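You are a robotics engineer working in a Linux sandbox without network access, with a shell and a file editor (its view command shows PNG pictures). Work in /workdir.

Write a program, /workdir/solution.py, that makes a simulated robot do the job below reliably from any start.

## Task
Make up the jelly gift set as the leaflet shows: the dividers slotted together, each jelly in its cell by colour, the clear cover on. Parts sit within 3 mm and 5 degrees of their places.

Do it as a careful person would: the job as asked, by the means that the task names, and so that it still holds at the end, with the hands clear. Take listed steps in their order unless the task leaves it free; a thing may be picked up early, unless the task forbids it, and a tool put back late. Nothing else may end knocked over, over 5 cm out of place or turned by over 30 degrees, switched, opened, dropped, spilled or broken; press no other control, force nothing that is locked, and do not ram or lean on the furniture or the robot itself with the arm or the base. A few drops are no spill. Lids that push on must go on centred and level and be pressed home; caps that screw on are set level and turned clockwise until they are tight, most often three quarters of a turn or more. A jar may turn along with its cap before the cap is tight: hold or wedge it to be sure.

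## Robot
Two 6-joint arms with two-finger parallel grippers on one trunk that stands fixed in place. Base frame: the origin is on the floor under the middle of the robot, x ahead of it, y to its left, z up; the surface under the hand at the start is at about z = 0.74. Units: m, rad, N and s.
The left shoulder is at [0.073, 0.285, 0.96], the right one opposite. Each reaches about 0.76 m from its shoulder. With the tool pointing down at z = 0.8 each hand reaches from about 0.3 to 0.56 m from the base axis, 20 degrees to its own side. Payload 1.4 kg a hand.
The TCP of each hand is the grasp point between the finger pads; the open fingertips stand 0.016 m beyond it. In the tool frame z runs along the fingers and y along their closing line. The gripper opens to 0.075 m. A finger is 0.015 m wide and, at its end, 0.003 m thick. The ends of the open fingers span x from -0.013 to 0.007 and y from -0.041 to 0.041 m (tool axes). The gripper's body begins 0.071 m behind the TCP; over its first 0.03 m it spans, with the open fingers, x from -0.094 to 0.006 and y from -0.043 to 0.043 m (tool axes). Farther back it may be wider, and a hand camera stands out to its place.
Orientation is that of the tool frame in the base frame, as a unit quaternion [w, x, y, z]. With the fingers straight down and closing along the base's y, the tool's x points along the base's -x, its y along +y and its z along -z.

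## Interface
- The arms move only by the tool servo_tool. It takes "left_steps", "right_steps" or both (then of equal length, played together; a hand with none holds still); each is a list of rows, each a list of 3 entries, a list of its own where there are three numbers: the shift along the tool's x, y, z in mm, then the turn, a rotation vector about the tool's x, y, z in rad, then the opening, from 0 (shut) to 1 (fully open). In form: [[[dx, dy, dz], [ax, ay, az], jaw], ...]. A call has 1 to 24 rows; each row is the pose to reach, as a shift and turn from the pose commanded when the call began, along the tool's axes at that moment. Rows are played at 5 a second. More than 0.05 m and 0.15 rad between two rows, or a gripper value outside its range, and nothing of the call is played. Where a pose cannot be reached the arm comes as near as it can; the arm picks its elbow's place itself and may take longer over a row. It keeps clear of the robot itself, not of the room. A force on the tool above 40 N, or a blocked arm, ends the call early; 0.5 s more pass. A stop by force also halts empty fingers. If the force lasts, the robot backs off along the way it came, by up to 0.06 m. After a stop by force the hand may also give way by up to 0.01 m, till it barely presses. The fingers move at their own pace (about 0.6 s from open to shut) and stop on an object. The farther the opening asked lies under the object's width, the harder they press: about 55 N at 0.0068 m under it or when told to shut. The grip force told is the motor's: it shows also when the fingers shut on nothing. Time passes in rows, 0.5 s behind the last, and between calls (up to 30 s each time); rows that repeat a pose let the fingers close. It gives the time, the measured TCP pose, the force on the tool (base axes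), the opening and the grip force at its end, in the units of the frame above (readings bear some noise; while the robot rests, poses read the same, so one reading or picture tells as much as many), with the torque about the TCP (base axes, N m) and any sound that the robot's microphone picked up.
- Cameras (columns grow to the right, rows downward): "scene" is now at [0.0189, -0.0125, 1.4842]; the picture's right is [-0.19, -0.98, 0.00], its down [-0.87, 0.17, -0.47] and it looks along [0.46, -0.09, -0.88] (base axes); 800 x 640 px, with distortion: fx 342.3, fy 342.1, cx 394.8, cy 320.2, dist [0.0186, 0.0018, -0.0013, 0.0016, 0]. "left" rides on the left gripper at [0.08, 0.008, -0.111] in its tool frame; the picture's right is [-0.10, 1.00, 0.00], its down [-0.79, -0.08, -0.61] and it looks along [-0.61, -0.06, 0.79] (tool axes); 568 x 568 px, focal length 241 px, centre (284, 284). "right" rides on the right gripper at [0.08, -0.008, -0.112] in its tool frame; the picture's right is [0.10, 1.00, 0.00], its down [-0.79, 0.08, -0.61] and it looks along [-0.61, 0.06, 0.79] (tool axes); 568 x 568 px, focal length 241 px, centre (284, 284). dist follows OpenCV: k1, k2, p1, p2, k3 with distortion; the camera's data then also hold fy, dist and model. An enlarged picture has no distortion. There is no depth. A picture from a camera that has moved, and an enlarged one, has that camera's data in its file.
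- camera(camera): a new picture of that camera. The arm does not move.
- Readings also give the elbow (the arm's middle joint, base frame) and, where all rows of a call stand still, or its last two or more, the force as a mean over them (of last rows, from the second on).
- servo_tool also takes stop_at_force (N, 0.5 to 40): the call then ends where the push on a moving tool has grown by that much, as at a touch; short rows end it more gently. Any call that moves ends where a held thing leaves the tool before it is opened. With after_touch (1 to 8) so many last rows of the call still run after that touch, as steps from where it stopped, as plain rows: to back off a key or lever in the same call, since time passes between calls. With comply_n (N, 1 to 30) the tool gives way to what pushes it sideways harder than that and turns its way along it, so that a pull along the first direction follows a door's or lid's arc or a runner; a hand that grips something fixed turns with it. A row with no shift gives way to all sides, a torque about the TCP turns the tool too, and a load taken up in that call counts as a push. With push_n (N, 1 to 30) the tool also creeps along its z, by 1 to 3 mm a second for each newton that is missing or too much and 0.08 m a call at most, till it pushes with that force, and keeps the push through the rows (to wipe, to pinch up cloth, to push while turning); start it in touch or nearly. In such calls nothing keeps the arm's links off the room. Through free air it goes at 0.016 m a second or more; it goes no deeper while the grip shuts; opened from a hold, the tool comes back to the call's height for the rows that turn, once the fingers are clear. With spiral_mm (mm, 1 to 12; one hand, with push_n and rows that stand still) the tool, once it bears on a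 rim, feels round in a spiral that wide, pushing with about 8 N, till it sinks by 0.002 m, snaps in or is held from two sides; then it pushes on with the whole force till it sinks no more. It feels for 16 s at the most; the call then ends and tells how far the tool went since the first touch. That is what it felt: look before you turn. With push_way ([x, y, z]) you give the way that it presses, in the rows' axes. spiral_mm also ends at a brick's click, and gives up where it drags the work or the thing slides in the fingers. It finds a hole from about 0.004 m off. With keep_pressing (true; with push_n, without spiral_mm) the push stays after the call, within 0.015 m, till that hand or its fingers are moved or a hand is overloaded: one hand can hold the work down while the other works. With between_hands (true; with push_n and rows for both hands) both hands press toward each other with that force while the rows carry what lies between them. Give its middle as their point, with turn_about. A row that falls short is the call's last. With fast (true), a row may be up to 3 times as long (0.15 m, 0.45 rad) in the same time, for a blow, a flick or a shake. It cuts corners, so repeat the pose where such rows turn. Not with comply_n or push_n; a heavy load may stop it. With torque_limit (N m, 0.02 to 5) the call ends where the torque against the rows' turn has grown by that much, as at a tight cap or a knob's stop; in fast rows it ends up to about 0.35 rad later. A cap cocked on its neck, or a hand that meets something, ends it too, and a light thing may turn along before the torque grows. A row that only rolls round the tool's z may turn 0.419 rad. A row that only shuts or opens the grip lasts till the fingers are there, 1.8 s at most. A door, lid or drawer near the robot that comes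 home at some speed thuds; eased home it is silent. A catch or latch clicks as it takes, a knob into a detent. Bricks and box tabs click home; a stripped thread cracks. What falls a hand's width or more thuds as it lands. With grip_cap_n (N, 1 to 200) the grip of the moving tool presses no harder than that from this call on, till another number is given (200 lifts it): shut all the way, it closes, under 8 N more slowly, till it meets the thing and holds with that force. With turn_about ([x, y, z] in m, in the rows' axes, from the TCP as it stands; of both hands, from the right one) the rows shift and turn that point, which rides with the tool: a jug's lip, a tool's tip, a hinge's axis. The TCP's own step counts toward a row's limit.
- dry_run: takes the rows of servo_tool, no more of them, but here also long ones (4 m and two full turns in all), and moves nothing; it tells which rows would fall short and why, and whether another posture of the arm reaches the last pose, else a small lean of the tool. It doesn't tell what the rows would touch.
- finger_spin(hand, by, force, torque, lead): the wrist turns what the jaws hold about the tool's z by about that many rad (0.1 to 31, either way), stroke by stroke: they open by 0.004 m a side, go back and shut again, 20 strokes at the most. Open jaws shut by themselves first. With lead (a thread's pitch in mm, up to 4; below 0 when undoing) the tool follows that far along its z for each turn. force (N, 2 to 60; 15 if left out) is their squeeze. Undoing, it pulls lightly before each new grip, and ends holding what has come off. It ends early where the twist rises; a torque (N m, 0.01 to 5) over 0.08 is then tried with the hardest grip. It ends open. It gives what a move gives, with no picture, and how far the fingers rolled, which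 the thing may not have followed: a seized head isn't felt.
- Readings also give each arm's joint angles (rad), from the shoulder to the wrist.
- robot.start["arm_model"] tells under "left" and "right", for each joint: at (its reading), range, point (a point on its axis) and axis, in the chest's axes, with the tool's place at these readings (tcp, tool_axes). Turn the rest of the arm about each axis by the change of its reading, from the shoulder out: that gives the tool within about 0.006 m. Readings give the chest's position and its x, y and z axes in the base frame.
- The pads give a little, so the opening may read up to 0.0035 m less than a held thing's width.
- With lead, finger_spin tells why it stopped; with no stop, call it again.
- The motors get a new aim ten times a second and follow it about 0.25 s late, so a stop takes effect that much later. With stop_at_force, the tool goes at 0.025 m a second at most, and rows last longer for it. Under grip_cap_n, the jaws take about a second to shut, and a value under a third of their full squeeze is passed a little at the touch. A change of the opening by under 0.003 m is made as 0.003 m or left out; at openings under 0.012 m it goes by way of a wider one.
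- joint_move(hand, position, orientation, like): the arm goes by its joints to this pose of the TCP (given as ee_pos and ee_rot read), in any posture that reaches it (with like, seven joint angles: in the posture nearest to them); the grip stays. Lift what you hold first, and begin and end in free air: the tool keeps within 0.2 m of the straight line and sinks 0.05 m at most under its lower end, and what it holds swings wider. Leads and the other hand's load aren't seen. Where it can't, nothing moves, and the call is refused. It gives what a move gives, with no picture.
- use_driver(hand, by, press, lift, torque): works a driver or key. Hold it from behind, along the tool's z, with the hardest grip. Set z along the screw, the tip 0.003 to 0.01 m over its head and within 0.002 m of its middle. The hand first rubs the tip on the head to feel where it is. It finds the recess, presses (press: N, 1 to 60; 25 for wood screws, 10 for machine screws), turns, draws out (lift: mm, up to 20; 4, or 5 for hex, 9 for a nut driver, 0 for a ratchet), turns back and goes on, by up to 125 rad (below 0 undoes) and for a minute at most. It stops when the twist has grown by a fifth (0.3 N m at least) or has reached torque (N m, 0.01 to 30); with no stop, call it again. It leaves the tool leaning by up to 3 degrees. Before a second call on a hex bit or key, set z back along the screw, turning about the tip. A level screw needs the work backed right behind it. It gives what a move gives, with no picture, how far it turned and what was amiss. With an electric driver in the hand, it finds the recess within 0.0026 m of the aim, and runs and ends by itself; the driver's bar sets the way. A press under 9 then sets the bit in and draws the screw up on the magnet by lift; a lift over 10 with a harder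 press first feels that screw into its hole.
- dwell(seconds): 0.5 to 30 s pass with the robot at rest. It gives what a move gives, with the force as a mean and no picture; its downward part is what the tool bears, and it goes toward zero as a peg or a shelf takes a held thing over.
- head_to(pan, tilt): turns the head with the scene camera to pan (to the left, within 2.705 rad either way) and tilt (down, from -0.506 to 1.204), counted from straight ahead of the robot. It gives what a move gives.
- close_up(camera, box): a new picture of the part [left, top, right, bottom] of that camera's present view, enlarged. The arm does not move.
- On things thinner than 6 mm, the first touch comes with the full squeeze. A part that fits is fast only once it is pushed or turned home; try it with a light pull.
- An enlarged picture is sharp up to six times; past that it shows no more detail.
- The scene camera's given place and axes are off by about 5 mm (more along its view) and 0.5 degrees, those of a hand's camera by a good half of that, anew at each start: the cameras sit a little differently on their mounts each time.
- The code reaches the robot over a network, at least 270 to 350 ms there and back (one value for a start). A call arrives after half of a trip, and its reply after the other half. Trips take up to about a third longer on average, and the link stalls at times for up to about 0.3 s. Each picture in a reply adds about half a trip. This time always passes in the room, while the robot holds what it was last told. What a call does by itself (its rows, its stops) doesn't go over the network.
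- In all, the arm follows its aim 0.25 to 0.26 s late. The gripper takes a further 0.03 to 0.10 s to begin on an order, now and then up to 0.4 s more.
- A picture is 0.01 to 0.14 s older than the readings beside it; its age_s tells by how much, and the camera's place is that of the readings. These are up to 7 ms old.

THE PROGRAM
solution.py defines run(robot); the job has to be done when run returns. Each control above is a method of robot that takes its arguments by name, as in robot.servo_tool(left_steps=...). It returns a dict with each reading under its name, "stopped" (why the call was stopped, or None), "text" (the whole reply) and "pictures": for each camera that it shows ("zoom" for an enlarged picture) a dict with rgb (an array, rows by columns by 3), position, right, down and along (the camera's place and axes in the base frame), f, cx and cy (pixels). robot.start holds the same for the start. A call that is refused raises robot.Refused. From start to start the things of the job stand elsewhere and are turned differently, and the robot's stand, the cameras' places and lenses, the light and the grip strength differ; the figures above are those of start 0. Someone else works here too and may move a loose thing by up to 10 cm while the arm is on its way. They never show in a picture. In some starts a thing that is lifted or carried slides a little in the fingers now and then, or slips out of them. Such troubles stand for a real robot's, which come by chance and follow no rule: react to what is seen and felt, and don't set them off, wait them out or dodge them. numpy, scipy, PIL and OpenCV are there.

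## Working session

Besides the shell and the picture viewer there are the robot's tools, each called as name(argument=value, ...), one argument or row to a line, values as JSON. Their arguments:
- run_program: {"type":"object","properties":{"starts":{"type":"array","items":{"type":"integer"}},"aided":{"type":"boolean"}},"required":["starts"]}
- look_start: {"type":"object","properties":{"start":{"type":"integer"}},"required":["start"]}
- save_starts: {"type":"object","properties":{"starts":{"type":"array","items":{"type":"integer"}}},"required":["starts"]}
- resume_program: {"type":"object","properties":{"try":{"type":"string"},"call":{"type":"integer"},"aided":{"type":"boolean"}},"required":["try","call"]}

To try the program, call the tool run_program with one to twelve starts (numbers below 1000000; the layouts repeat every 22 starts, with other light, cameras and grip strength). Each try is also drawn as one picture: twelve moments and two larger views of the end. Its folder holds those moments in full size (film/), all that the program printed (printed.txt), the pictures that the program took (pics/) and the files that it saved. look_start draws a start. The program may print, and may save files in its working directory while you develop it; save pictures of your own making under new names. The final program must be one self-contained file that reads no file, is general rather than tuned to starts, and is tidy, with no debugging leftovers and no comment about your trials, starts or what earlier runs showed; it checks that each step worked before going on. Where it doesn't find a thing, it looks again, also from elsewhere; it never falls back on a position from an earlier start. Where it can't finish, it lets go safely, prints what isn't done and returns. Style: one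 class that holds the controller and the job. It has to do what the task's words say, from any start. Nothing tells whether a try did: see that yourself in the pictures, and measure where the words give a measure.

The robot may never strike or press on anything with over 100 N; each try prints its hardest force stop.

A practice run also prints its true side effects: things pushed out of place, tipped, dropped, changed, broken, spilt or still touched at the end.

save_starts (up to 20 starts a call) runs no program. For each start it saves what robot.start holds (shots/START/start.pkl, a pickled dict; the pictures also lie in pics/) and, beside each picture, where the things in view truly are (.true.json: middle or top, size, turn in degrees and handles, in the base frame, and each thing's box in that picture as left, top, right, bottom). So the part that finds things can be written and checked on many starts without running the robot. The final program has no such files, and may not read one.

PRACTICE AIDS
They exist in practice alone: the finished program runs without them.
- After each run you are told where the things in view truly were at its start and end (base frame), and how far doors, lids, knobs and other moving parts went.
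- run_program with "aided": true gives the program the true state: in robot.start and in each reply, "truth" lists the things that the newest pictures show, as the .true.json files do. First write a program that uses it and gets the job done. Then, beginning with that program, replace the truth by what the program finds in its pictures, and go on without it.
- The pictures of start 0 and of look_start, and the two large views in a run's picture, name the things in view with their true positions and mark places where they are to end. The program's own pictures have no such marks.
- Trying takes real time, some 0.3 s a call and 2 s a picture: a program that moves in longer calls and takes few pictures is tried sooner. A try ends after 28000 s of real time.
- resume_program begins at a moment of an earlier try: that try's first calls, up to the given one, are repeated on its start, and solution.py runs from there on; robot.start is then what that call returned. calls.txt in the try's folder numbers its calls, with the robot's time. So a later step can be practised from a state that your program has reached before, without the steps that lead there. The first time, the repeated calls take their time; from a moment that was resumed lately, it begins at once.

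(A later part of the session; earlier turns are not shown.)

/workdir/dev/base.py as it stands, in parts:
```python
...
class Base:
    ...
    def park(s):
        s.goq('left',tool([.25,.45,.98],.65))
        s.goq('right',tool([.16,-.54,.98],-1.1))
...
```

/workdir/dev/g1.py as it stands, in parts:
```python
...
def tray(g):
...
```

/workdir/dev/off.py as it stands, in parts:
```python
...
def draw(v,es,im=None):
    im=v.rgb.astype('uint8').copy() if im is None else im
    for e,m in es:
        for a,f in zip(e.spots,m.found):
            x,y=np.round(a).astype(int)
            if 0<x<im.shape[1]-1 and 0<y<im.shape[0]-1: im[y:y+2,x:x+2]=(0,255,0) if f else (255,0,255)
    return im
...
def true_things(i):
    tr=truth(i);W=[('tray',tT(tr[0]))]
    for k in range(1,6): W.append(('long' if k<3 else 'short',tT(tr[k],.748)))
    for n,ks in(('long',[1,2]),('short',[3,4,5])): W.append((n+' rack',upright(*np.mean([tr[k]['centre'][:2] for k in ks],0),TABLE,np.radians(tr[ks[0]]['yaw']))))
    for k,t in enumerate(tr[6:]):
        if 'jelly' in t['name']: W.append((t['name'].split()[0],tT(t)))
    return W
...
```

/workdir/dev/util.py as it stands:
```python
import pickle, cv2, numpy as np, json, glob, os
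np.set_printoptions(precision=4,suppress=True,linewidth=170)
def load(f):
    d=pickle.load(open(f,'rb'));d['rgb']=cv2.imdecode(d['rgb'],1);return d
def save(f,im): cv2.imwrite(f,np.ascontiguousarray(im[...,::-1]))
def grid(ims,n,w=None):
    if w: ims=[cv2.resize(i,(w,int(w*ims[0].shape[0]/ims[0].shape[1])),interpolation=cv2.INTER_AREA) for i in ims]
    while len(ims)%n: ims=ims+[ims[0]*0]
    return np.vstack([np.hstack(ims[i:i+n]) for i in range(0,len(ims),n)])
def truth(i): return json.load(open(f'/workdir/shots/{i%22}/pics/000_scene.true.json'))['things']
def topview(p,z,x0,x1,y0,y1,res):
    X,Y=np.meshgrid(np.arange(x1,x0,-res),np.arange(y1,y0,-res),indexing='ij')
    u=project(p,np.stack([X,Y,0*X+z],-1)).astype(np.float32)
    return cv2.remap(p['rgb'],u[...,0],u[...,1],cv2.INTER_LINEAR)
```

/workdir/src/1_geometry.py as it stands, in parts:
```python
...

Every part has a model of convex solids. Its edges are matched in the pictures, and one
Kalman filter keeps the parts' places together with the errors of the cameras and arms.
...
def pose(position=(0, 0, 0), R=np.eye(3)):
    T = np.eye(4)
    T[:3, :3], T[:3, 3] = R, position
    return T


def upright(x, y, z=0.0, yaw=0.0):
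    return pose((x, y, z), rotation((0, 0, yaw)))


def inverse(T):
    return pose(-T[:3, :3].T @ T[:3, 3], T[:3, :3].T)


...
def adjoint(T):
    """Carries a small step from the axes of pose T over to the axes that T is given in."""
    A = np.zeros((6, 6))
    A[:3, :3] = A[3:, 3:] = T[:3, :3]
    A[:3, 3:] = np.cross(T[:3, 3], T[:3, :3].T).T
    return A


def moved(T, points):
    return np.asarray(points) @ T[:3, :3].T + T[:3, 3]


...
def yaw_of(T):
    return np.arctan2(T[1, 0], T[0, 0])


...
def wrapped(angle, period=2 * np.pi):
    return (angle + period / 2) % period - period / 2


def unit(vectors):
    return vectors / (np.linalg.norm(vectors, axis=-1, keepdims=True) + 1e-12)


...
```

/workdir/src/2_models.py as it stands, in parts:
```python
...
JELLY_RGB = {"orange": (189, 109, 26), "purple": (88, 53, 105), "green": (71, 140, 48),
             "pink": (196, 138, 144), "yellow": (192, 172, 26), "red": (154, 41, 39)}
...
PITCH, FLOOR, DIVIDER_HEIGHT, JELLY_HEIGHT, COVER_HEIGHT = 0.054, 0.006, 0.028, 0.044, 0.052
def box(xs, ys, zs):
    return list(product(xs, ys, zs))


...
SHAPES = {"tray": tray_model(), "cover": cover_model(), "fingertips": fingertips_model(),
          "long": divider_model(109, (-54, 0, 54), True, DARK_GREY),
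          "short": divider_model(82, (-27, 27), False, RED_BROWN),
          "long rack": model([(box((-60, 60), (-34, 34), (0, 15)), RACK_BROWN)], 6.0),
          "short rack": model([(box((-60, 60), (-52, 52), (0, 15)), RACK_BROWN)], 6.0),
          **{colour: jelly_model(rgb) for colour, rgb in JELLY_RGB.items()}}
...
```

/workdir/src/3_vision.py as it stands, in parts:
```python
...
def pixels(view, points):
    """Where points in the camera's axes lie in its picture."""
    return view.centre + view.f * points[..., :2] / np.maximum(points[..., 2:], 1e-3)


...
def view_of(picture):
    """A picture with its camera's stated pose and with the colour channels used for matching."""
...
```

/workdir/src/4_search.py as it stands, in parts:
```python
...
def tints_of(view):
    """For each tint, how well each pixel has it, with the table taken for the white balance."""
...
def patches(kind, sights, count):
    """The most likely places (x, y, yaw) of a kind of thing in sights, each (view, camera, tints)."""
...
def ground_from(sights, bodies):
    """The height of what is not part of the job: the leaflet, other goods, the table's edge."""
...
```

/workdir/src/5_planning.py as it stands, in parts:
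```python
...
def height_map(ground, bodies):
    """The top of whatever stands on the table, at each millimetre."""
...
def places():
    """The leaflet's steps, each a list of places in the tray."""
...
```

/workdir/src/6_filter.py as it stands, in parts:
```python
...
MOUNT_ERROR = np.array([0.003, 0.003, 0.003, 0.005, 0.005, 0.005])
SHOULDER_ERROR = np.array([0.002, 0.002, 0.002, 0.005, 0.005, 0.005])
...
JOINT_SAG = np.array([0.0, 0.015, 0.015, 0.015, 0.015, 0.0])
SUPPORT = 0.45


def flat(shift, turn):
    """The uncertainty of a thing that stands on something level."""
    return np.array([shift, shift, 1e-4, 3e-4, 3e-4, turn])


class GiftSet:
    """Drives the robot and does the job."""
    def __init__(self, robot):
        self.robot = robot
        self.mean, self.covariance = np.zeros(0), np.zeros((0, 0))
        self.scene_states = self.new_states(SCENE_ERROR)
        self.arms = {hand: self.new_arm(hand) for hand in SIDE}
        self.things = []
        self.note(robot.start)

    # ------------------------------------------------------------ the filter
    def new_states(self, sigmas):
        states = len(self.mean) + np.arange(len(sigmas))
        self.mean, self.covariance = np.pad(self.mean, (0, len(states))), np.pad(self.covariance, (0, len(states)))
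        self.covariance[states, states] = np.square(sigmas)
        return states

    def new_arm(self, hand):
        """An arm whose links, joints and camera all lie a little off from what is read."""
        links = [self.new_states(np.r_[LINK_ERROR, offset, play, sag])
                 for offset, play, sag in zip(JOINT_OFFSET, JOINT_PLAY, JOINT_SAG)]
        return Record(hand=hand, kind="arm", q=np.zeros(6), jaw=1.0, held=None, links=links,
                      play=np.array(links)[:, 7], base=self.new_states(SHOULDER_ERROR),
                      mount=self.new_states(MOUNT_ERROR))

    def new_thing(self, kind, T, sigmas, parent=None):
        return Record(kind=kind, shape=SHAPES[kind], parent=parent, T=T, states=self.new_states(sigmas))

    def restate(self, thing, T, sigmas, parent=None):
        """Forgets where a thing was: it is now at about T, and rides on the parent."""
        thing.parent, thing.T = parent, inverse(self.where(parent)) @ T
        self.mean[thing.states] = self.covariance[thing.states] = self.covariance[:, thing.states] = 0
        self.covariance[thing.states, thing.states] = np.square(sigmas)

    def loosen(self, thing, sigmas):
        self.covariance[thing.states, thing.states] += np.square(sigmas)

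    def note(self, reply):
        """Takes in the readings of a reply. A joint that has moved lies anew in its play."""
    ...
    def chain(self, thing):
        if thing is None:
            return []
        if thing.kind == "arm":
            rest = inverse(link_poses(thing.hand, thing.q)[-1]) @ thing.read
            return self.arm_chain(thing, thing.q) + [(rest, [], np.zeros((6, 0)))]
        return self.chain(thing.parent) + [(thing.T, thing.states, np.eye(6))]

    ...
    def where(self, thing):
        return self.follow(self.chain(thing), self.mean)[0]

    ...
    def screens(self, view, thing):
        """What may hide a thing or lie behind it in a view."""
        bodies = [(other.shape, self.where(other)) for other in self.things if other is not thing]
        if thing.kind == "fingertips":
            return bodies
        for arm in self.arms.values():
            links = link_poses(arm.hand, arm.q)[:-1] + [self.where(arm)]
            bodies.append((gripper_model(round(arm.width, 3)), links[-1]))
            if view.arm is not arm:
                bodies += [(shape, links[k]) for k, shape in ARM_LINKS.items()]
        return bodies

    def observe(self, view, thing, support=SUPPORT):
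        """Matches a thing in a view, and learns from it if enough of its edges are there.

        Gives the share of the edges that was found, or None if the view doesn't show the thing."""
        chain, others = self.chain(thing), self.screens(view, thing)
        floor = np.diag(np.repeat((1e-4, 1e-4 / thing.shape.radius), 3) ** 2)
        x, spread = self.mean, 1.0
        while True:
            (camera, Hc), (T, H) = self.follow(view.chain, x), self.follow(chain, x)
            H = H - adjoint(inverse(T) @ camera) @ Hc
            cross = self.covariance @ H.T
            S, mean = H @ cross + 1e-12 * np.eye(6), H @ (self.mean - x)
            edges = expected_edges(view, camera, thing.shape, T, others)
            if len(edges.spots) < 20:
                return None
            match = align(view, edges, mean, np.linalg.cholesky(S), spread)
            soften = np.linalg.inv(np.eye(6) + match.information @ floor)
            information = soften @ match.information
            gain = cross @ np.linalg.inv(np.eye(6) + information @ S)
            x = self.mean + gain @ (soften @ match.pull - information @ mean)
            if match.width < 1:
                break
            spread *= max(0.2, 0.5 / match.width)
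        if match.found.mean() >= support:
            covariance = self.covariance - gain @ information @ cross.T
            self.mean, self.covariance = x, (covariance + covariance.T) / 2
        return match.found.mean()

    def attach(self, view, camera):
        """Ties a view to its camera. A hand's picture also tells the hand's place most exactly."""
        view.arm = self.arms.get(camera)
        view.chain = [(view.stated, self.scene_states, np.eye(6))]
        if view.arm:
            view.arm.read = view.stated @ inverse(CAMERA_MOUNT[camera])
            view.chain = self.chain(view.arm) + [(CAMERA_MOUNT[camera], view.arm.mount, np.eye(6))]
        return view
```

```bash
cd /workdir && rm -f .gitignore && python3 - <<'E'
s=open('/workdir/src/6_filter.py').read()
s=s.replace('''        self.things = []
        self.note(robot.start)
''','''        self.roster = [self.new_thing(kind) for kind, count in PARTS.items() for _ in range(count)]
        self.tray, self.steps = self.roster[0], places()
        self.ground = np.full(GRID.shape[:2], TABLE, np.float32)
        self.head = view_of(robot.start["pictures"]["scene"])
        self.note(robot.start)

    @property
    def things(self):
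        return [thing for thing in self.roster if thing.found]

    def bodies(self, without=None):
        return [(thing.shape, self.where(thing)) for thing in self.things if thing is not without]
''')
s=s.replace('''SUPPORT = 0.45
''','''SUPPORT, DOUBT = 0.45, 0.25  # shares of a thing's edges: enough to learn from, too few to be there
PARTS = {"tray": 1, "cover": 1, "short rack": 1, "long rack": 1, "short": 3, "long": 2, **dict.fromkeys(JELLY_RGB, 2)}
''')
s=s.replace('''jaw=1.0, held=None, links=links,
                      play=np.array(links)[:, 7], base=self.new_states(SHOULDER_ERROR),
                      mount=self.new_states(MOUNT_ERROR))''','''jaw=1.0, held=None, parked=False, trained=False,
                      links=links, play=np.array(links)[:, 7], base=self.new_states(SHOULDER_ERROR),
                      mount=self.new_states(MOUNT_ERROR))''')
s=s.replace('''    def new_thing(self, kind, T, sigmas, parent=None):
        return Record(kind=kind, shape=SHAPES[kind], parent=parent, T=T, states=self.new_states(sigmas))
''','''    def new_thing(self, kind, parent=None):
        return Record(kind=kind, shape=SHAPES[kind], parent=parent, T=pose(), found=False, support=None,
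                      states=self.new_states(np.full(6, 1e-4)))
''')
s=s.replace('''        self.covariance[thing.states, thing.states] = np.square(sigmas)

    def loosen(self, thing, sigmas):
        self.covariance[thing.states, thing.states] += np.square(sigmas)
''','''        self.loosen(thing, sigmas)

    def loosen(self, thing, sigmas):
        """Allows that a thing has moved. For a held thing, the sigmas are about the tool's axes."""
        held = any(arm.held is thing for arm in self.arms.values())
        root = (adjoint(inverse(thing.T)) if held else np.eye(6)) * sigmas
        self.covariance[np.ix_(thing.states, thing.states)] += root @ root.T
''')
s=s.replace("        bodies = [(other.shape, self.where(other)) for other in self.things if other is not thing]\n","        bodies = self.bodies(without=thing)\n")
s=s.replace("def observe(self, view, thing, support=SUPPORT):","def observe(self, view, thing, spread=1.0):")
s=s.replace("        x, spread = self.mean, 1.0\n","        x = self.mean\n")
s=s.replace(">= support:",">= SUPPORT:")
i=s.index("    def attach(")
s=s[:i]
open('/workdir/src/6_filter.py','w').write(s)
E
cat > src/7_sensing.py <<'E'
    # ------------------------------------------------------------ looking

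    def picture(self, camera, part=None):
        """A view tied to its camera. A hand's picture also tells the hand's place most exactly."""
        reply = self.robot.close_up(camera=camera, box=part) if part else self.robot.camera(camera=camera)
        view = view_of(reply["pictures"]["zoom" if part else camera])
        view.arm, view.chain = self.arms.get(camera), [(view.stated, self.scene_states, np.eye(6))]
        if view.arm:
            view.arm.read = view.stated @ inverse(CAMERA_MOUNT[camera])
            view.chain = self.chain(view.arm) + [(CAMERA_MOUNT[camera], view.arm.mount, np.eye(6))]
        return view

    def overhead(self, points):
        """An enlarged picture from the head that holds these points."""
        spots = np.clip(pixels(self.head, moved(inverse(self.head.stated), points)), 0, self.head.size)
        return self.picture("scene", np.r_[spots.min(0), spots.max(0)].astype(int).tolist())

    def study(self, view):
        """Matches all things in a view, the large and near ones first, and notes their support."""
        eye = self.eye(view)[:3, 3]
        for thing in sorted(self.things, key=lambda t: np.linalg.norm(self.where(t)[:3, 3] - eye) / t.shape.radius):
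            thing.support = self.observe(view, thing)

    def in_tray(self, point):
        return self.tray.found and (abs(moved(inverse(self.where(self.tray)), point)[:2]) < (0.11, 0.083)).all()

    def search(self, thing, sights):
        """Tries the patches that look like a thing until one has its edges."""
        for x, y, yaw in patches(thing.kind, sights, 5):
            if any(other.kind == thing.kind and np.hypot(*(self.where(other)[:2, 3] - (x, y))) < 0.015
                   for other in self.things):
                continue
            inside = self.in_tray((x, y, TABLE))
            height = FLOOR if inside else RACK_FLOOR if thing.kind in DIVIDERS else 0.0
            before = yaw_of(self.where(thing))
            T = upright(x, y, TABLE + height, before + wrapped(yaw - before, np.pi))
            self.restate(thing, T, flat(0.1, 1e-3 if thing.kind in JELLY_RGB else 0.7), self.tray if inside else None)
            view, *_ = max(sights, key=lambda sight: (unit(T[:3, 3] - sight[1][:3, 3]) @ sight[1][:3, 2]))
            if (self.observe(view, thing, spread=0.05) or 0) >= SUPPORT:
                thing.found, thing.home = True, self.where(thing)
                return

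    def take_stock(self, views):
        """Checks that each thing is where it was, and searches for those that are not."""
        tints = [tints_of(view) for view in views]
        for thing in self.roster:
            if thing.found:
                self.loosen(thing, flat(0.001, 0.005))
                shares = [share for view in views if (share := self.observe(view, thing)) is not None]
                thing.found = max(shares, default=1) > DOUBT
            if not thing.found:
                self.search(thing, [(view, self.eye(view), tint) for view, tint in zip(views, tints)])
        return [(view, self.eye(view), tint) for view, tint in zip(views, tints)]

    def survey(self):
        """Takes stock with the arms out of the way."""
        for arm in self.arms.values():
            self.park(arm)
        views = [self.overhead(box((0.2, 0.82), ys, (TABLE + 0.02,))) for ys in ((-0.15, 0.47), (-0.64, -0.05))]
        self.ground = ground_from(self.take_stock(views), self.bodies())

E
sed -i 's/^PITCH, FLOOR, DIVIDER_HEIGHT, JELLY_HEIGHT, COVER_HEIGHT = .*/PITCH, FLOOR, RACK_FLOOR, DIVIDER_HEIGHT, JELLY_HEIGHT = 0.054, 0.006, 0.008, 0.028, 0.044\nDIVIDERS = ("long", "short")/' src/2_models.py
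cat > dev/s1.py <<'E'
exec(open('dev/off.py').read())
class Fake:
    def __init__(s,i): s.i=i;s.start=pickle.load(open(f'shots/{i}/start.pkl','rb'));s.n=iter('lrlr')
    def close_up(s,camera,box): return dict(pictures=dict(zoom=load(f'sv/{s.i}/{next(s.n)}.pk')))
GiftSet.park=lambda s,a:None
_o=GiftSet.observe;SH=[]
def obs(s,v,t,spread=1.):
    r=_o(s,v,t,spread);SH.append((t.kind,r));return r
GiftSet.observe=obs
ims=[];W={}
for i in range(22):
    t=time.time();job=GiftSet(Fake(i));job.note(load(f'sv/{i}/l.pk')['last']);SH.clear();job.survey()
    err=[min([np.linalg.norm(job.where(th)[:2,3]-T[:2,3]) for th in job.things if th.kind==k]+[1]) for k,T in true_things(i)]
    print(i,len(job.things),'err %.0f'%(max(err)*1e3),' '.join('%s%.0f'%(k[0],100*(r or 0)) for k,r in SH),'%.1fs'%(time.time()-t))
    H=height_map(job.ground,job.bodies());ims.append(cv2.applyColorMap(np.clip((H-.74)*2500,0,255).astype('uint8')[::-1,::-1],cv2.COLORMAP_TURBO)[...,::-1])
    W[i]=(job.ground,[(th.kind,job.where(th)) for th in job.roster])
pickle.dump(W,open('dev/worlds.pkl','wb'))
save('v/a.png',grid(ims,4,480))
E
rm -f v/a.png; python3 dev/s1.py
```

```text
0 11 err 1000 t68 c87 s74 l82 s94 s67 s87 l97 l95 o0 o0 o16 o6 o14 o0 o0 o16 o6 o14 p0 p0 p0 p0 g0 g94 g0 p0 p0 p14 p23 p0 p0 p14 p23 y0 y0 y0 y0 r0 r94 r0 r0 r0 r0 6.6s
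1 10 err 1000 t71 c88 s73 l82 s59 s70 s70 l95 l97 o0 o0 o0 o0 p0 p0 p0 p0 g0 g92 g0 p0 p0 p25 p26 p15 p0 p0 p25 p26 p15 y0 y0 y0 y0 r0 r0 r0 r0 r0 r0 r0 r0 r0 r0 6.4s
2 10 err 1000 t69 c90 s70 l80 s57 s93 s79 l95 l98 o0 o0 o0 o0 p0 p0 p0 p0 g0 g94 g0 p0 p0 p29 p25 p0 p0 p0 p29 p25 p0 y0 y0 y0 y0 r0 r0 r10 r0 r0 r0 r0 r10 r0 r0 6.4s
3 11 err 1000 t76 c80 s74 l77 s76 s93 s83 l99 l96 o0 o0 o0 o0 p0 p0 p0 p0 g0 g93 g0 p0 p100 p0 p25 p14 p19 y0 y0 y0 y0 r0 r0 r0 r0 r0 r0 r0 r0 r0 r0 6.3s
4 9 err 1000 t76 c88 s72 l79 s53 s82 s93 l98 l97 o0 o0 o0 o0 p0 p0 p0 p0 g0 g0 g0 g0 p0 p0 p39 p34 p21 p0 p0 p39 p34 p21 y0 y0 y0 y0 r0 r0 r0 r12 r0 r0 r0 r0 r12 r0 6.3s
5 11 err 1000 t73 c85 s79 l77 s93 s76 s61 l97 l95 o0 o0 o0 o0 p0 p0 p0 p0 g0 g94 g0 p0 p95 p0 p13 p0 p31 y0 y0 y0 y0 r0 r0 r0 r0 r0 r0 r0 r0 r0 r0 6.4s
6 10 err 1000 t76 c89 s70 l79 s96 s83 s91 l93 l91 o0 o0 o0 o0 p0 p0 p0 p0 g0 g0 g0 g0 p0 p0 p32 p29 p23 p0 p0 p32 p29 p23 y0 y0 y0 y0 r0 r93 r0 r0 r0 r0 6.4s
7 9 err 1000 t75 c92 s71 l65 s94 s90 s89 l57 l53 o0 o0 o0 o0 p0 p0 p0 p0 g0 g0 g0 g0 p0 p0 p42 p25 p0 p0 p0 p42 p25 p0 y0 y0 y0 y0 r0 r0 r0 r0 r0 r0 r0 r0 r0 r0 6.4s
8 10 err 1000 t78 c94 s66 l81 s93 s91 s87 l100 l97 o0 o0 o8 o0 o0 o8 p0 p0 p0 p0 g0 g98 g0 p0 p0 p40 p0 p0 p0 p0 p40 p0 p0 y0 y0 y0 y0 r0 r0 r0 r0 r0 r0 r0 r0 r0 r0 6.4s
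9 9 err 1000 t69 c87 s63 l75 s47 s91 s67 l89 l88 o0 o0 o0 o0 p0 p0 p0 p0 g0 g0 g0 g0 p0 p0 p15 p0 p27 p0 p0 p15 p0 p27 y0 y0 y0 y0 r0 r0 r13 r0 r0 r0 r0 r13 r0 r0 6.5s
10 11 err 1000 t76 c92 s0 s32 s51 l77 s0 s0 s0 s0 s0 s0 s0 s0 s0 l98 l93 o100 o0 p0 p97 p0 g0 g97 g0 p98 p0 p23 p0 p25 y0 y0 y0 y0 r0 r99 r0 r0 r0 r0 6.4s
11 9 err 1000 t76 c91 s72 l83 s93 s63 s69 l98 l94 o0 o0 o0 o0 p0 p0 p0 p0 g0 g0 g0 g0 p0 p0 p30 p27 p15 p0 p0 p30 p27 p15 y0 y0 y0 y0 r0 r0 r0 r0 r0 r0 r0 r0 r0 r0 6.6s
12 9 err 1000 t70 c87 s72 l74 s93 s63 s71 l94 l91 o0 o0 o17 o0 o0 o17 p0 p0 p0 p0 g0 g0 g0 g0 p0 p0 p31 p27 p25 p0 p0 p31 p27 p25 y0 y0 y0 y0 r0 r0 r7 r0 r0 r0 r0 r7 r0 r0 6.8s
13 10 err 1000 t69 c91 s66 l76 s72 s70 s74 l93 l98 o0 o0 o0 o0 p0 p0 p0 p0 g0 g94 g0 p0 p0 p0 p0 p0 p0 p0 p0 p0 p0 y0 y0 y0 y0 r0 r0 r0 r0 r0 r0 r0 r0 r0 r0 6.5s
14 9 err 1000 t71 c88 s67 l80 s70 s64 s82 l91 l92 o0 o0 o0 o0 p0 p0 p0 p0 g0 g0 g0 g0 p0 p0 p18 p0 p0 p0 p0 p18 p0 p0 y0 y0 y0 y0 r0 r0 r0 r0 r0 r0 r0 r0 r0 r0 6.2s
15 10 err 1000 t72 c93 s74 l80 s94 s67 s77 l97 l95 o0 o0 o0 o0 p0 p0 p0 p0 g0 g94 g0 p0 p0 p14 p0 p0 p0 p0 p14 p0 p0 y0 y0 y0 y0 r0 r0 r0 r0 r0 r0 r0 r0 r0 r0 6.2s
16 13 err 1000 t65 c92 s70 l82 s81 s58 s76 l89 l92 o0 o0 o0 o0 p90 p0 g0 g94 g0 p96 p0 p0 p0 p0 y0 y95 y0 r0 r0 r0 r0 r0 r0 r0 r0 r0 r0 6.2s
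17 11 err 1000 t72 c89 s73 l85 s96 s91 s85 l100 l98 o0 o0 o0 o0 p0 p93 p0 g0 g99 g0 p0 p0 p27 p18 p0 p0 p0 p27 p18 p0 y0 y0 y0 y0 r0 r0 r0 r0 r0 r0 r0 r0 r0 r0 6.3s
18 9 err 1000 t73 c93 s68 l78 s78 s67 s75 l98 l98 o0 o0 o0 o0 p0 p0 p0 p0 g0 g0 g0 g0 p0 p0 p25 p26 p13 p0 p0 p25 p26 p13 y0 y0 y0 y0 r0 r0 r0 r0 r0 r0 r0 r0 r0 r0 6.4s
19 10 err 1000 t69 c90 s57 l79 s83 s55 s50 l89 l66 o0 o0 o0 o0 p0 p0 p0 p0 g0 g0 g0 g0 p0 p0 p20 p28 p0 p0 p0 p20 p28 p0 y0 y0 y0 y0 r0 r93 r0 r0 r0 r0 6.5s
20 11 err 1000 t67 c88 s74 l73 s92 s83 s63 l96 l95 o0 o0 o0 o0 p0 p0 p0 p0 g0 g94 g0 p0 p94 p0 p27 p28 p28 y0 y0 y0 y0 r0 r0 r0 r0 r0 r0 r0 r0 r0 r0 6.3s
21 10 err 1000 t66 c85 s72 l78 s85 s68 s58 l91 l85 o0 o0 o0 o0 p0 p0 p0 p0 g0 g91 g0 p0 p0 p28 p26 p30 p0 p0 p28 p26 p30 y0 y0 y0 y0 r0 r0 r0 r0 r0 r0 r0 r0 r0 r0 6.7s
```

View /workdir/v/a.png

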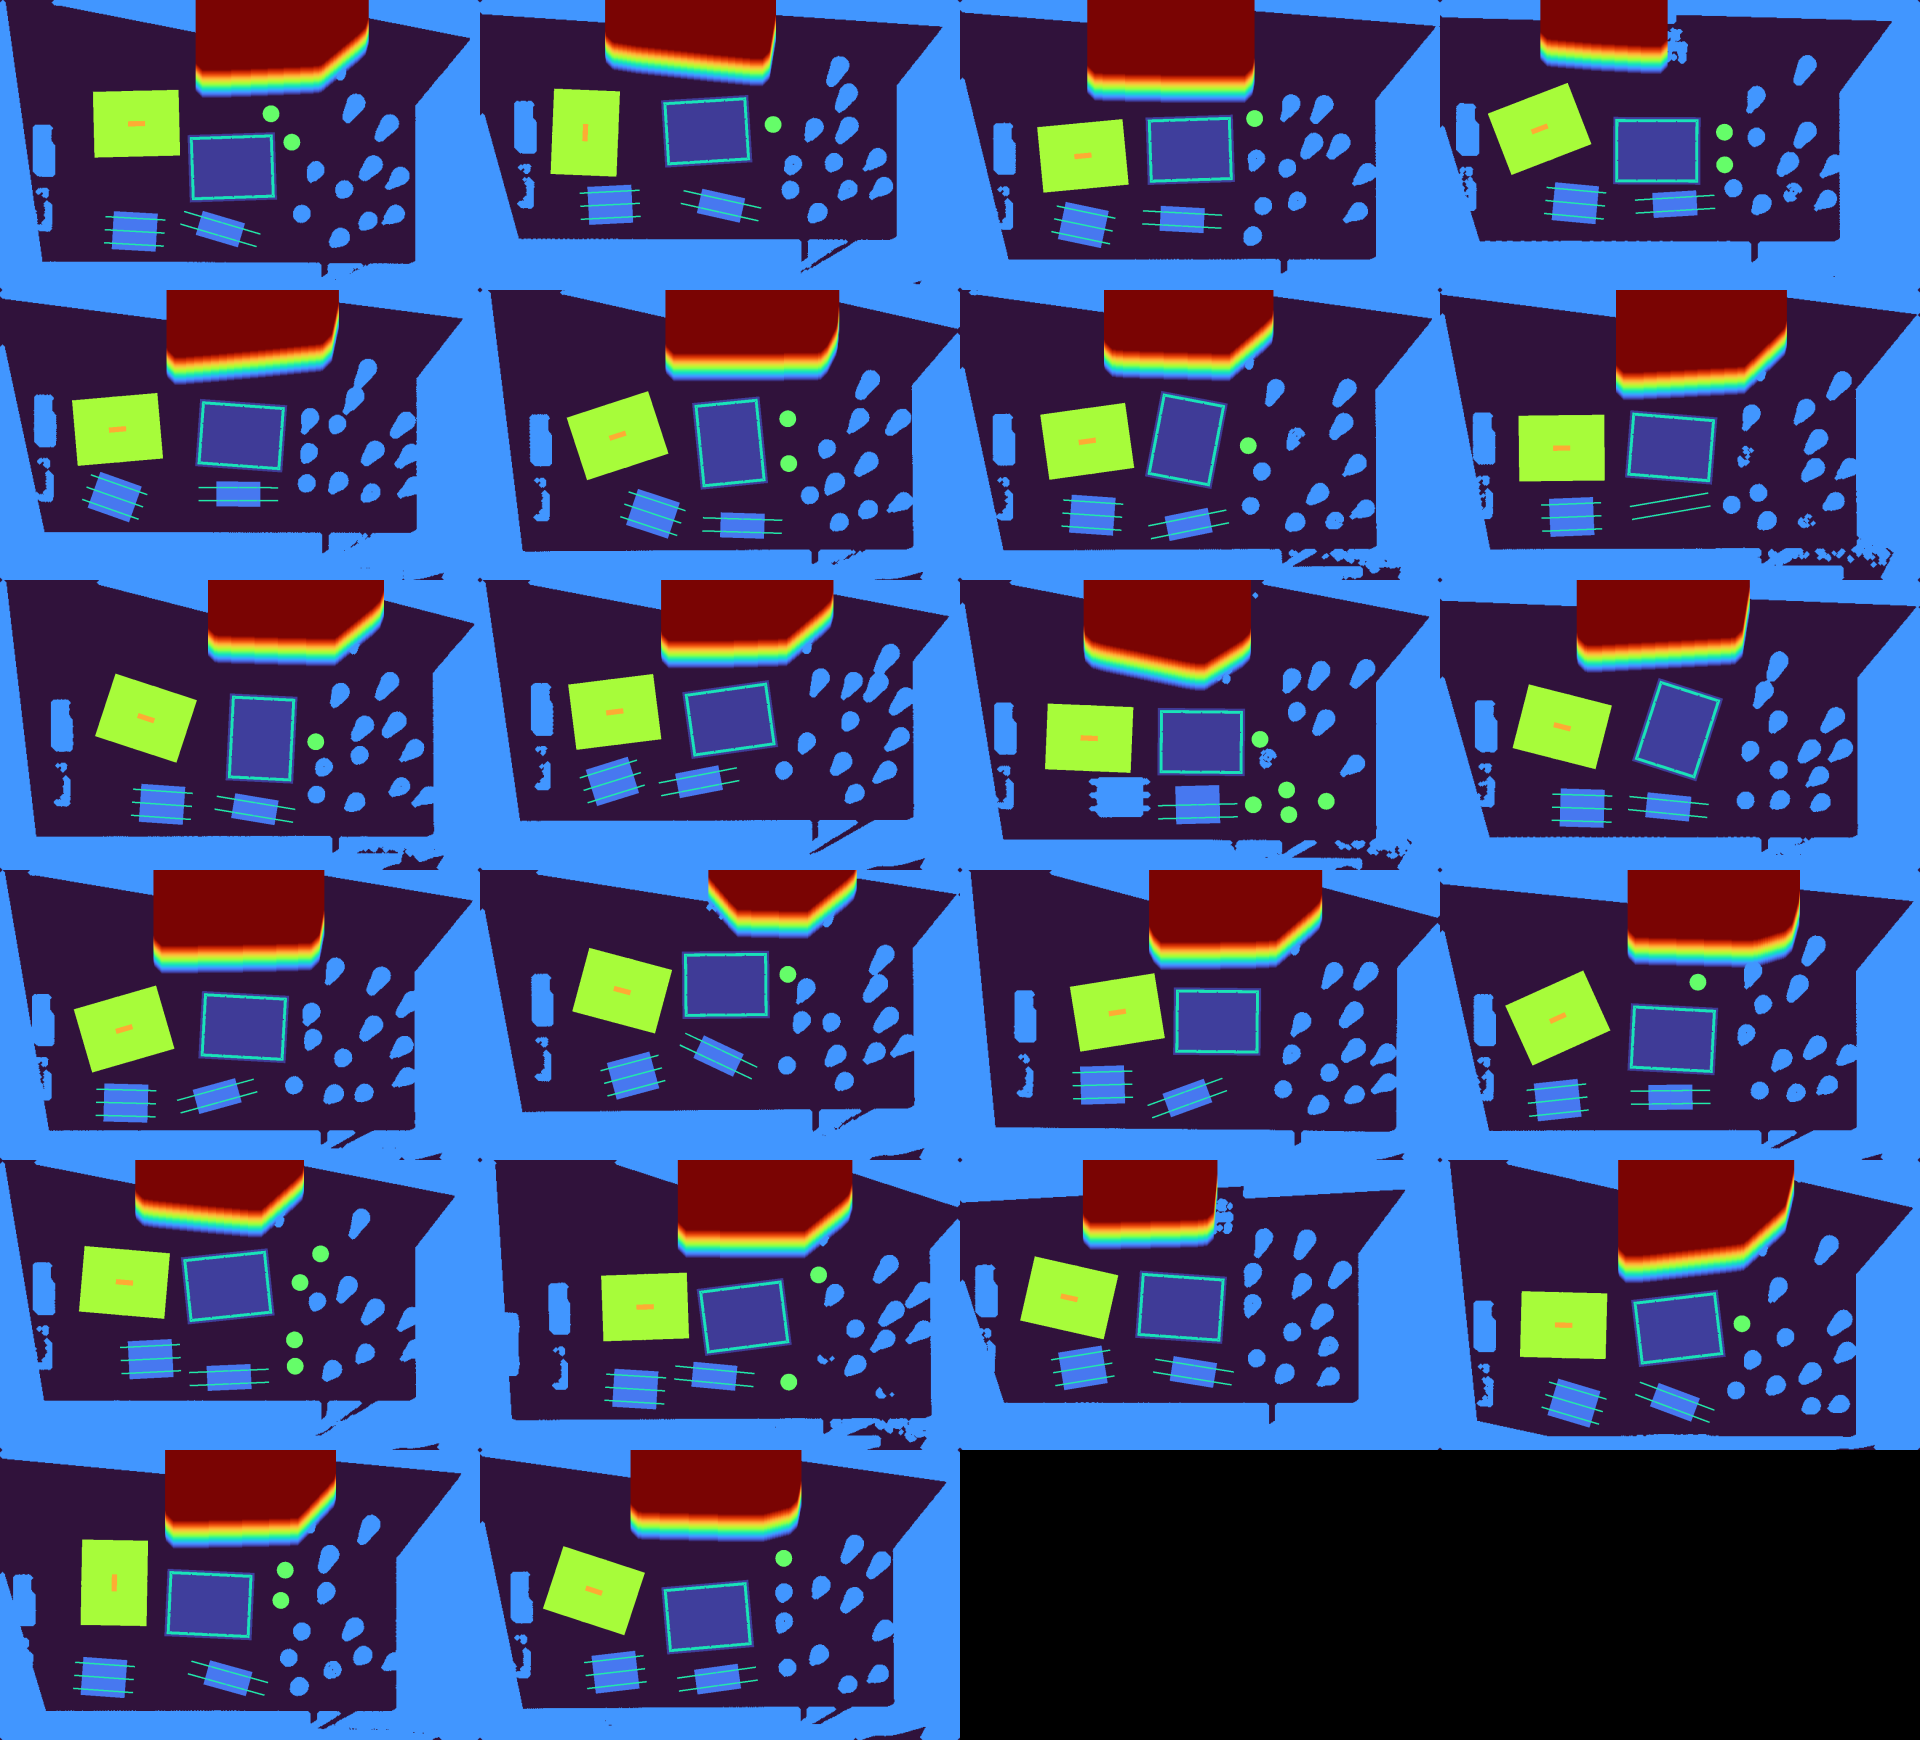

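```bash
cd /workdir && python3 - <<'E'
s=open('/workdir/src/7_sensing.py').read()
s=s.replace('''            if any(other.kind == thing.kind and np.hypot(*(self.where(other)[:2, 3] - (x, y))) < 0.015
                   for other in self.things):
                continue
''','''            if any(np.hypot(*(self.where(other)[:2, 3] - (x, y))) < other.shape.high[1] + 0.012
                   for other in self.things if other.kind.split()[-1] == thing.kind.split()[-1]):
                continue
''')
s=s.replace('''            view, *_ = max(sights, key=lambda sight: (unit(T[:3, 3] - sight[1][:3, 3]) @ sight[1][:3, 2]))
''','''            view = min((abs(pixels(view, moved(inverse(camera), T[:3, 3])) / view.size - 0.5).max(), k, view)
                       for k, (view, camera, _) in enumerate(sights))[2]
''')
open('/workdir/src/7_sensing.py','w').write(s)
E
rm -f v/a.png; python3 dev/s1.py
```

```text
0 21 err 18 t68 c87 s74 l82 s94 s67 s87 l97 l95 o100 o97 p94 p94 g97 g95 p96 p97 y100 y98 r97 r93 7.7s
1 21 err 5 t71 c88 s73 l82 s59 s70 s70 l95 l97 o100 o95 p93 p94 g94 g94 p100 p96 y100 y99 r94 r94 7.9s
2 21 err 8 t69 c90 s70 l80 s57 s93 s79 l95 l98 o99 o100 p94 p94 g94 g94 p95 p95 y100 y100 r94 r94 7.7s
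3 21 err 5 t76 c80 s74 l77 s76 s93 s83 l99 l96 o99 o98 p93 p94 g94 g94 p97 p97 y100 y100 r98 r94 7.6s
4 21 err 9 t76 c88 s72 l79 s53 s82 s93 l98 l97 o100 o98 p94 p94 g94 g94 p99 p97 y100 y100 r96 r93 7.3s
5 21 err 13 t73 c85 s79 l78 s93 s77 s61 l98 l95 o98 o99 p94 p93 g94 g94 p98 p94 y99 y98 r96 r94 7.5s
6 21 err 8 t76 c89 s70 l79 s96 s83 s91 l93 l91 o100 o98 p94 p95 g95 g94 p98 p95 y100 y100 r98 r93 7.6s
7 21 err 7 t75 c92 s71 l80 s94 s90 s90 l94 l93 o100 o98 p95 p94 g98 g94 p98 p96 y100 y100 r97 r94 7.6s
8 21 err 8 t78 c94 s66 l80 s93 s87 s92 l100 l97 o100 o99 p93 p94 g97 g97 p99 p96 y100 y100 r99 r94 7.3s
9 21 err 9 t69 c87 s63 l75 s47 s91 s67 l89 l88 o98 o97 p94 p93 g94 g93 p95 p94 y97 y98 r93 r94 7.2s
10 21 err 9 t76 c92 s66 l83 s94 s78 s89 l98 l96 o100 o98 p94 p96 g95 g97 p98 p98 y100 y100 r94 r98 7.0s
11 21 err 34 t76 c91 s72 l83 s93 s63 s61 l98 l95 o100 o99 p94 p94 g97 g94 p96 p98 y100 y100 r97 r94 7.0s
12 21 err 13 t70 c87 s72 l74 s93 s63 s71 l94 l91 o99 o99 p94 p95 g94 g96 p98 p95 y99 y99 r95 r94 6.8s
13 21 err 8 t69 c91 s66 l76 s72 s70 s74 l93 l98 o100 o97 p93 p94 g94 g94 p98 p95 y100 y100 r97 r94 6.6s
14 21 err 11 t71 c88 s67 l80 s70 s64 s82 l91 l92 o100 o98 p94 p94 g96 g95 p94 p96 y98 y100 r99 r94 7.1s
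15 21 err 10 t72 c93 s74 l80 s94 s67 s77 l97 l95 o99 o95 p94 p93 g94 g94 p96 p95 y100 y98 r96 r94 6.7s
16 21 err 6 t65 c92 s70 l82 s81 s58 s76 l89 l92 o98 o94 p94 p93 g94 g94 p95 p94 y98 y98 r96 r93 6.5s
17 21 err 10 t72 c89 s73 l85 s96 s91 s85 l100 l98 o100 o100 p93 p94 g99 g96 p100 p99 y100 y100 r99 r100 6.5s
18 21 err 9 t73 c93 s68 l78 s78 s67 s75 l98 l98 o100 o100 p94 p94 g95 g93 p97 p94 y100 y100 r94 r92 6.3s
19 21 err 6 t69 c90 s57 l79 s83 s55 s50 l89 l66 o98 o94 p95 p93 g97 g93 p97 p97 y100 y98 r94 r93 6.2s
20 21 err 14 t67 c88 s74 l73 s92 s83 s63 l96 l95 o100 o94 p94 p95 g94 g94 p98 p94 y100 y100 r98 r94 6.2s
21 21 err 13 t66 c85 s72 l78 s85 s68 s58 l91 l85 o95 o96 p94 p93 g94 g94 p96 p95 y98 y98 r93 r94 6.1s
```

View /workdir/v/a.png

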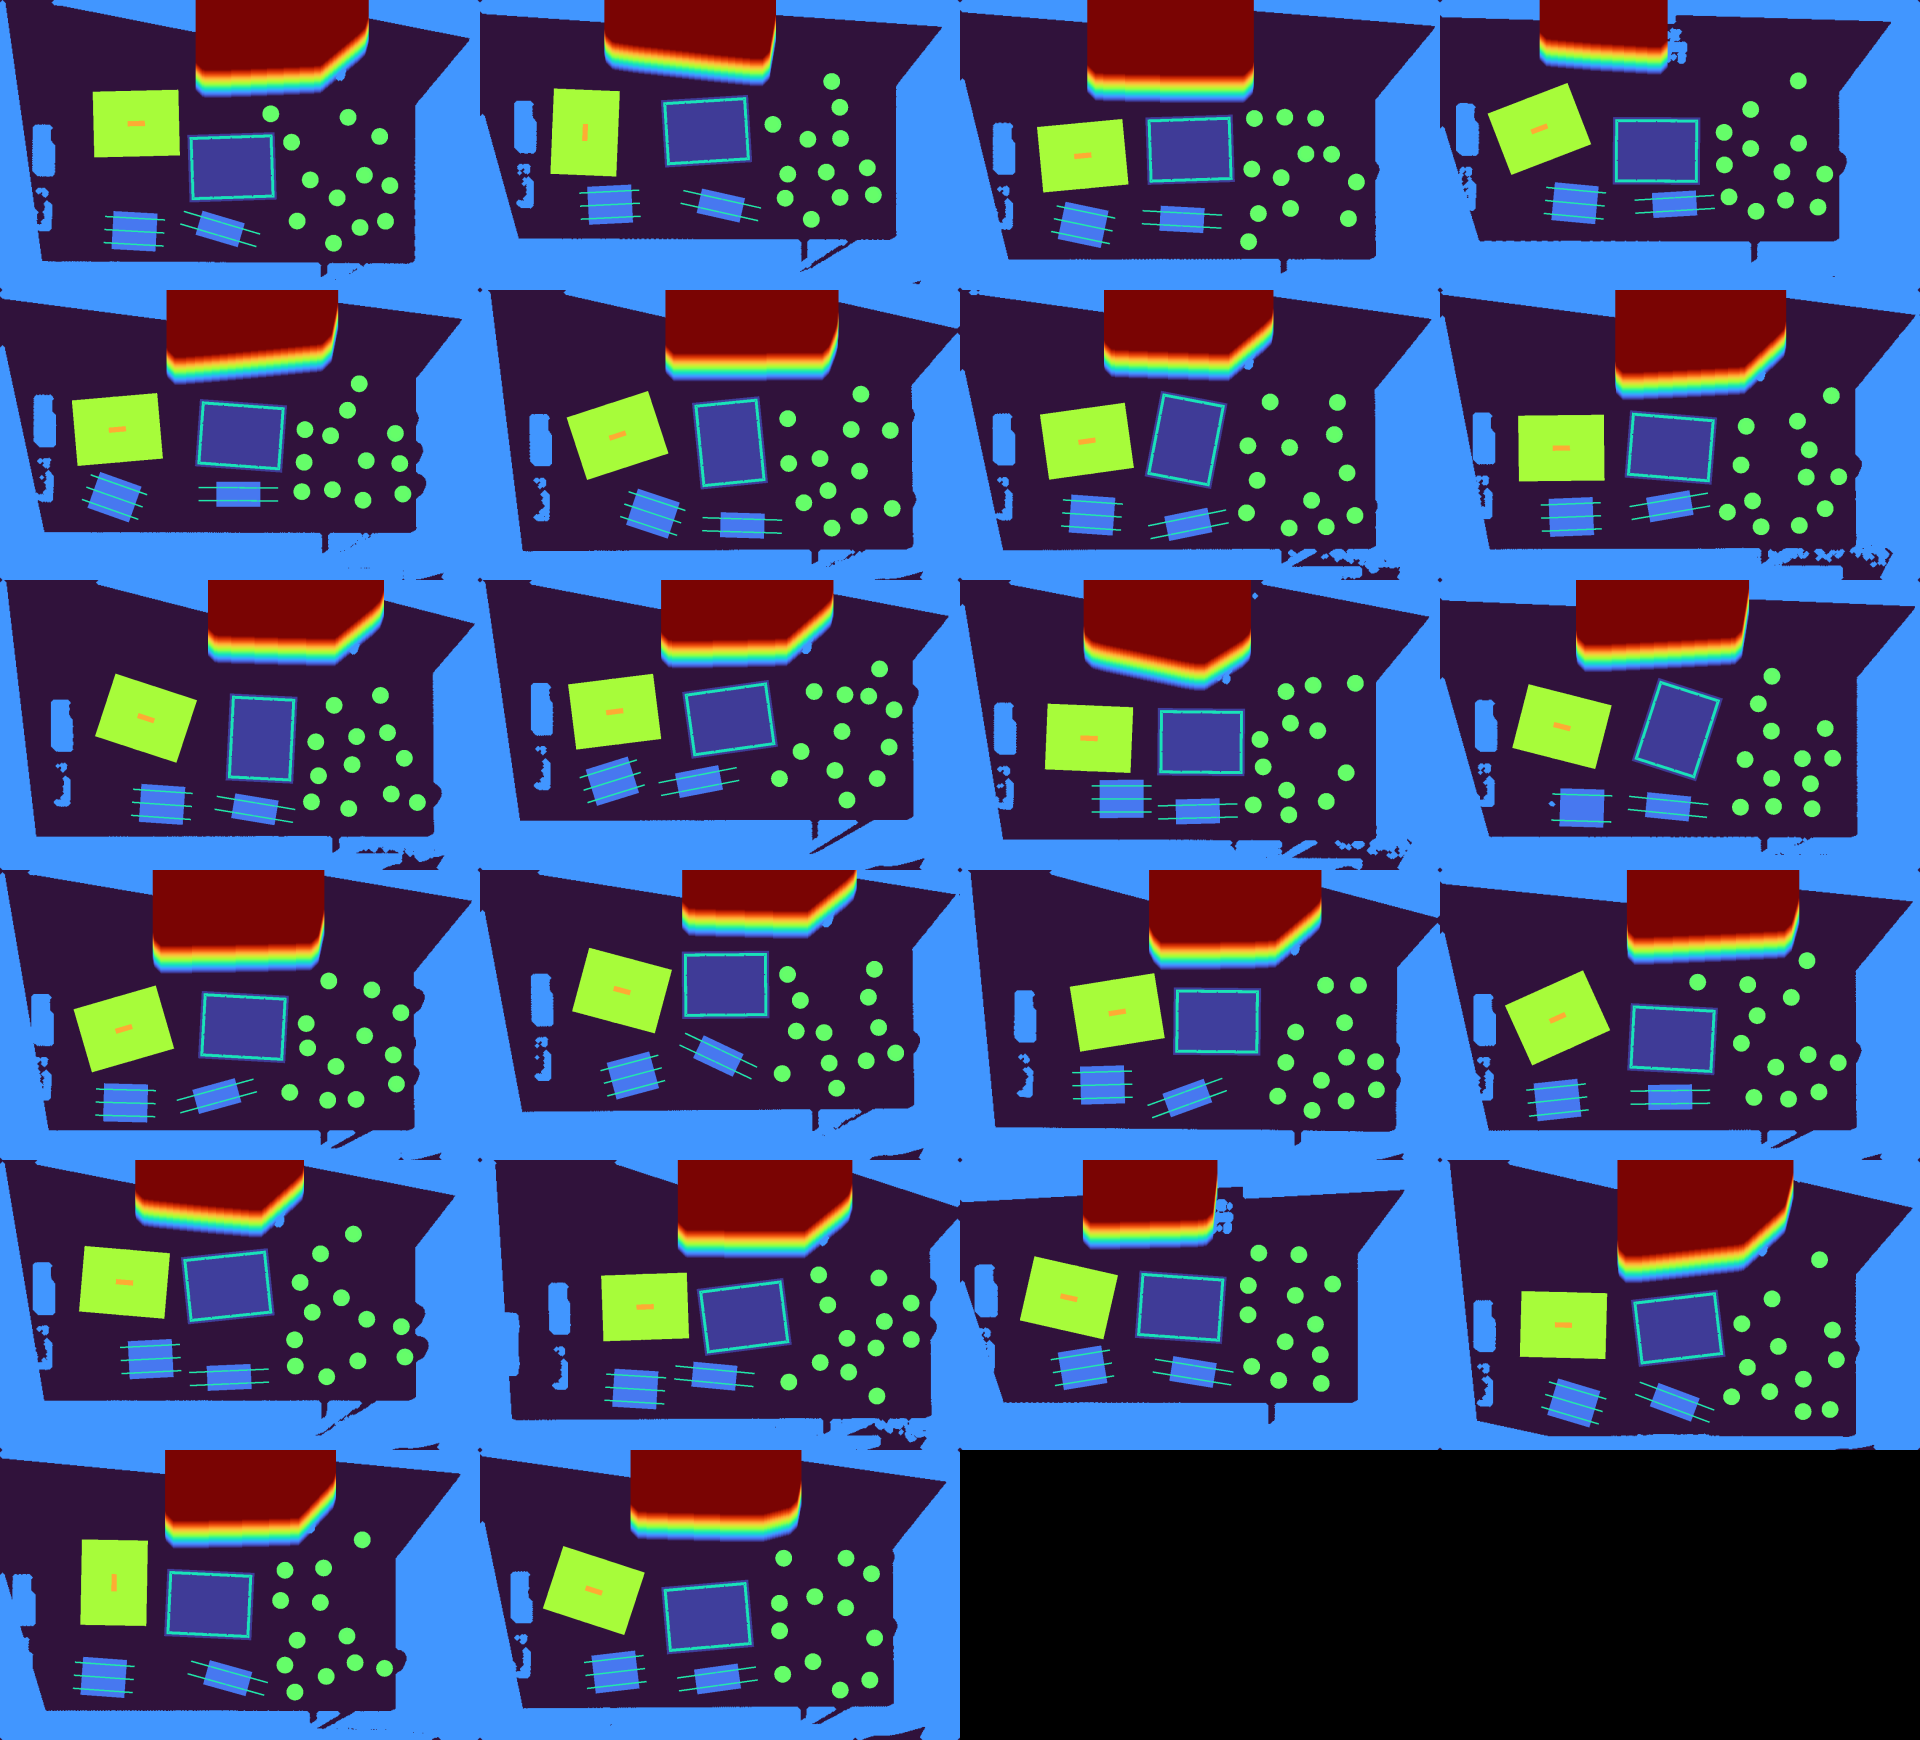

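```bash
cd /workdir && cat > dev/s2.py <<'E'
exec(open('dev/s1.py').read().split('ims=[];W')[0])
ims=[]
for i in (9,11,19,16):
    job=GiftSet(Fake(i));job.note(load(f'sv/{i}/l.pk')['last']);job.survey()
    v=job.picture('scene',[1]);es=[];sh=[]
    for th in job.things:
        if th.kind.startswith('short'): job.loosen(th,flat(.001,.005));sh.append(job.observe(v,th));es.append(LAST[0])
    print(np.round(sh,2))
    c=es[0][0].spots.mean(0).astype(int);cr=lambda im:cv2.resize(im[max(0,c[1]-80):max(0,c[1]-80)+160,c[0]-120:c[0]+120],(840,560),interpolation=cv2.INTER_NEAREST)
    g=(255*(v.rgb/255)**.6).astype('uint8')
    ims+=[cr(g),cr(draw(v,es[1:],g.copy()))]
save('v/a.png',grid(ims,2))
E
rm -f v/a.png; python3 dev/s2.py
```

```text
[0.82 0.46 0.91 0.67]
[0.8  0.94 0.63 0.65]
[0.65 0.83 0.54 0.5 ]
[0.89 0.78 0.59 0.75]
```

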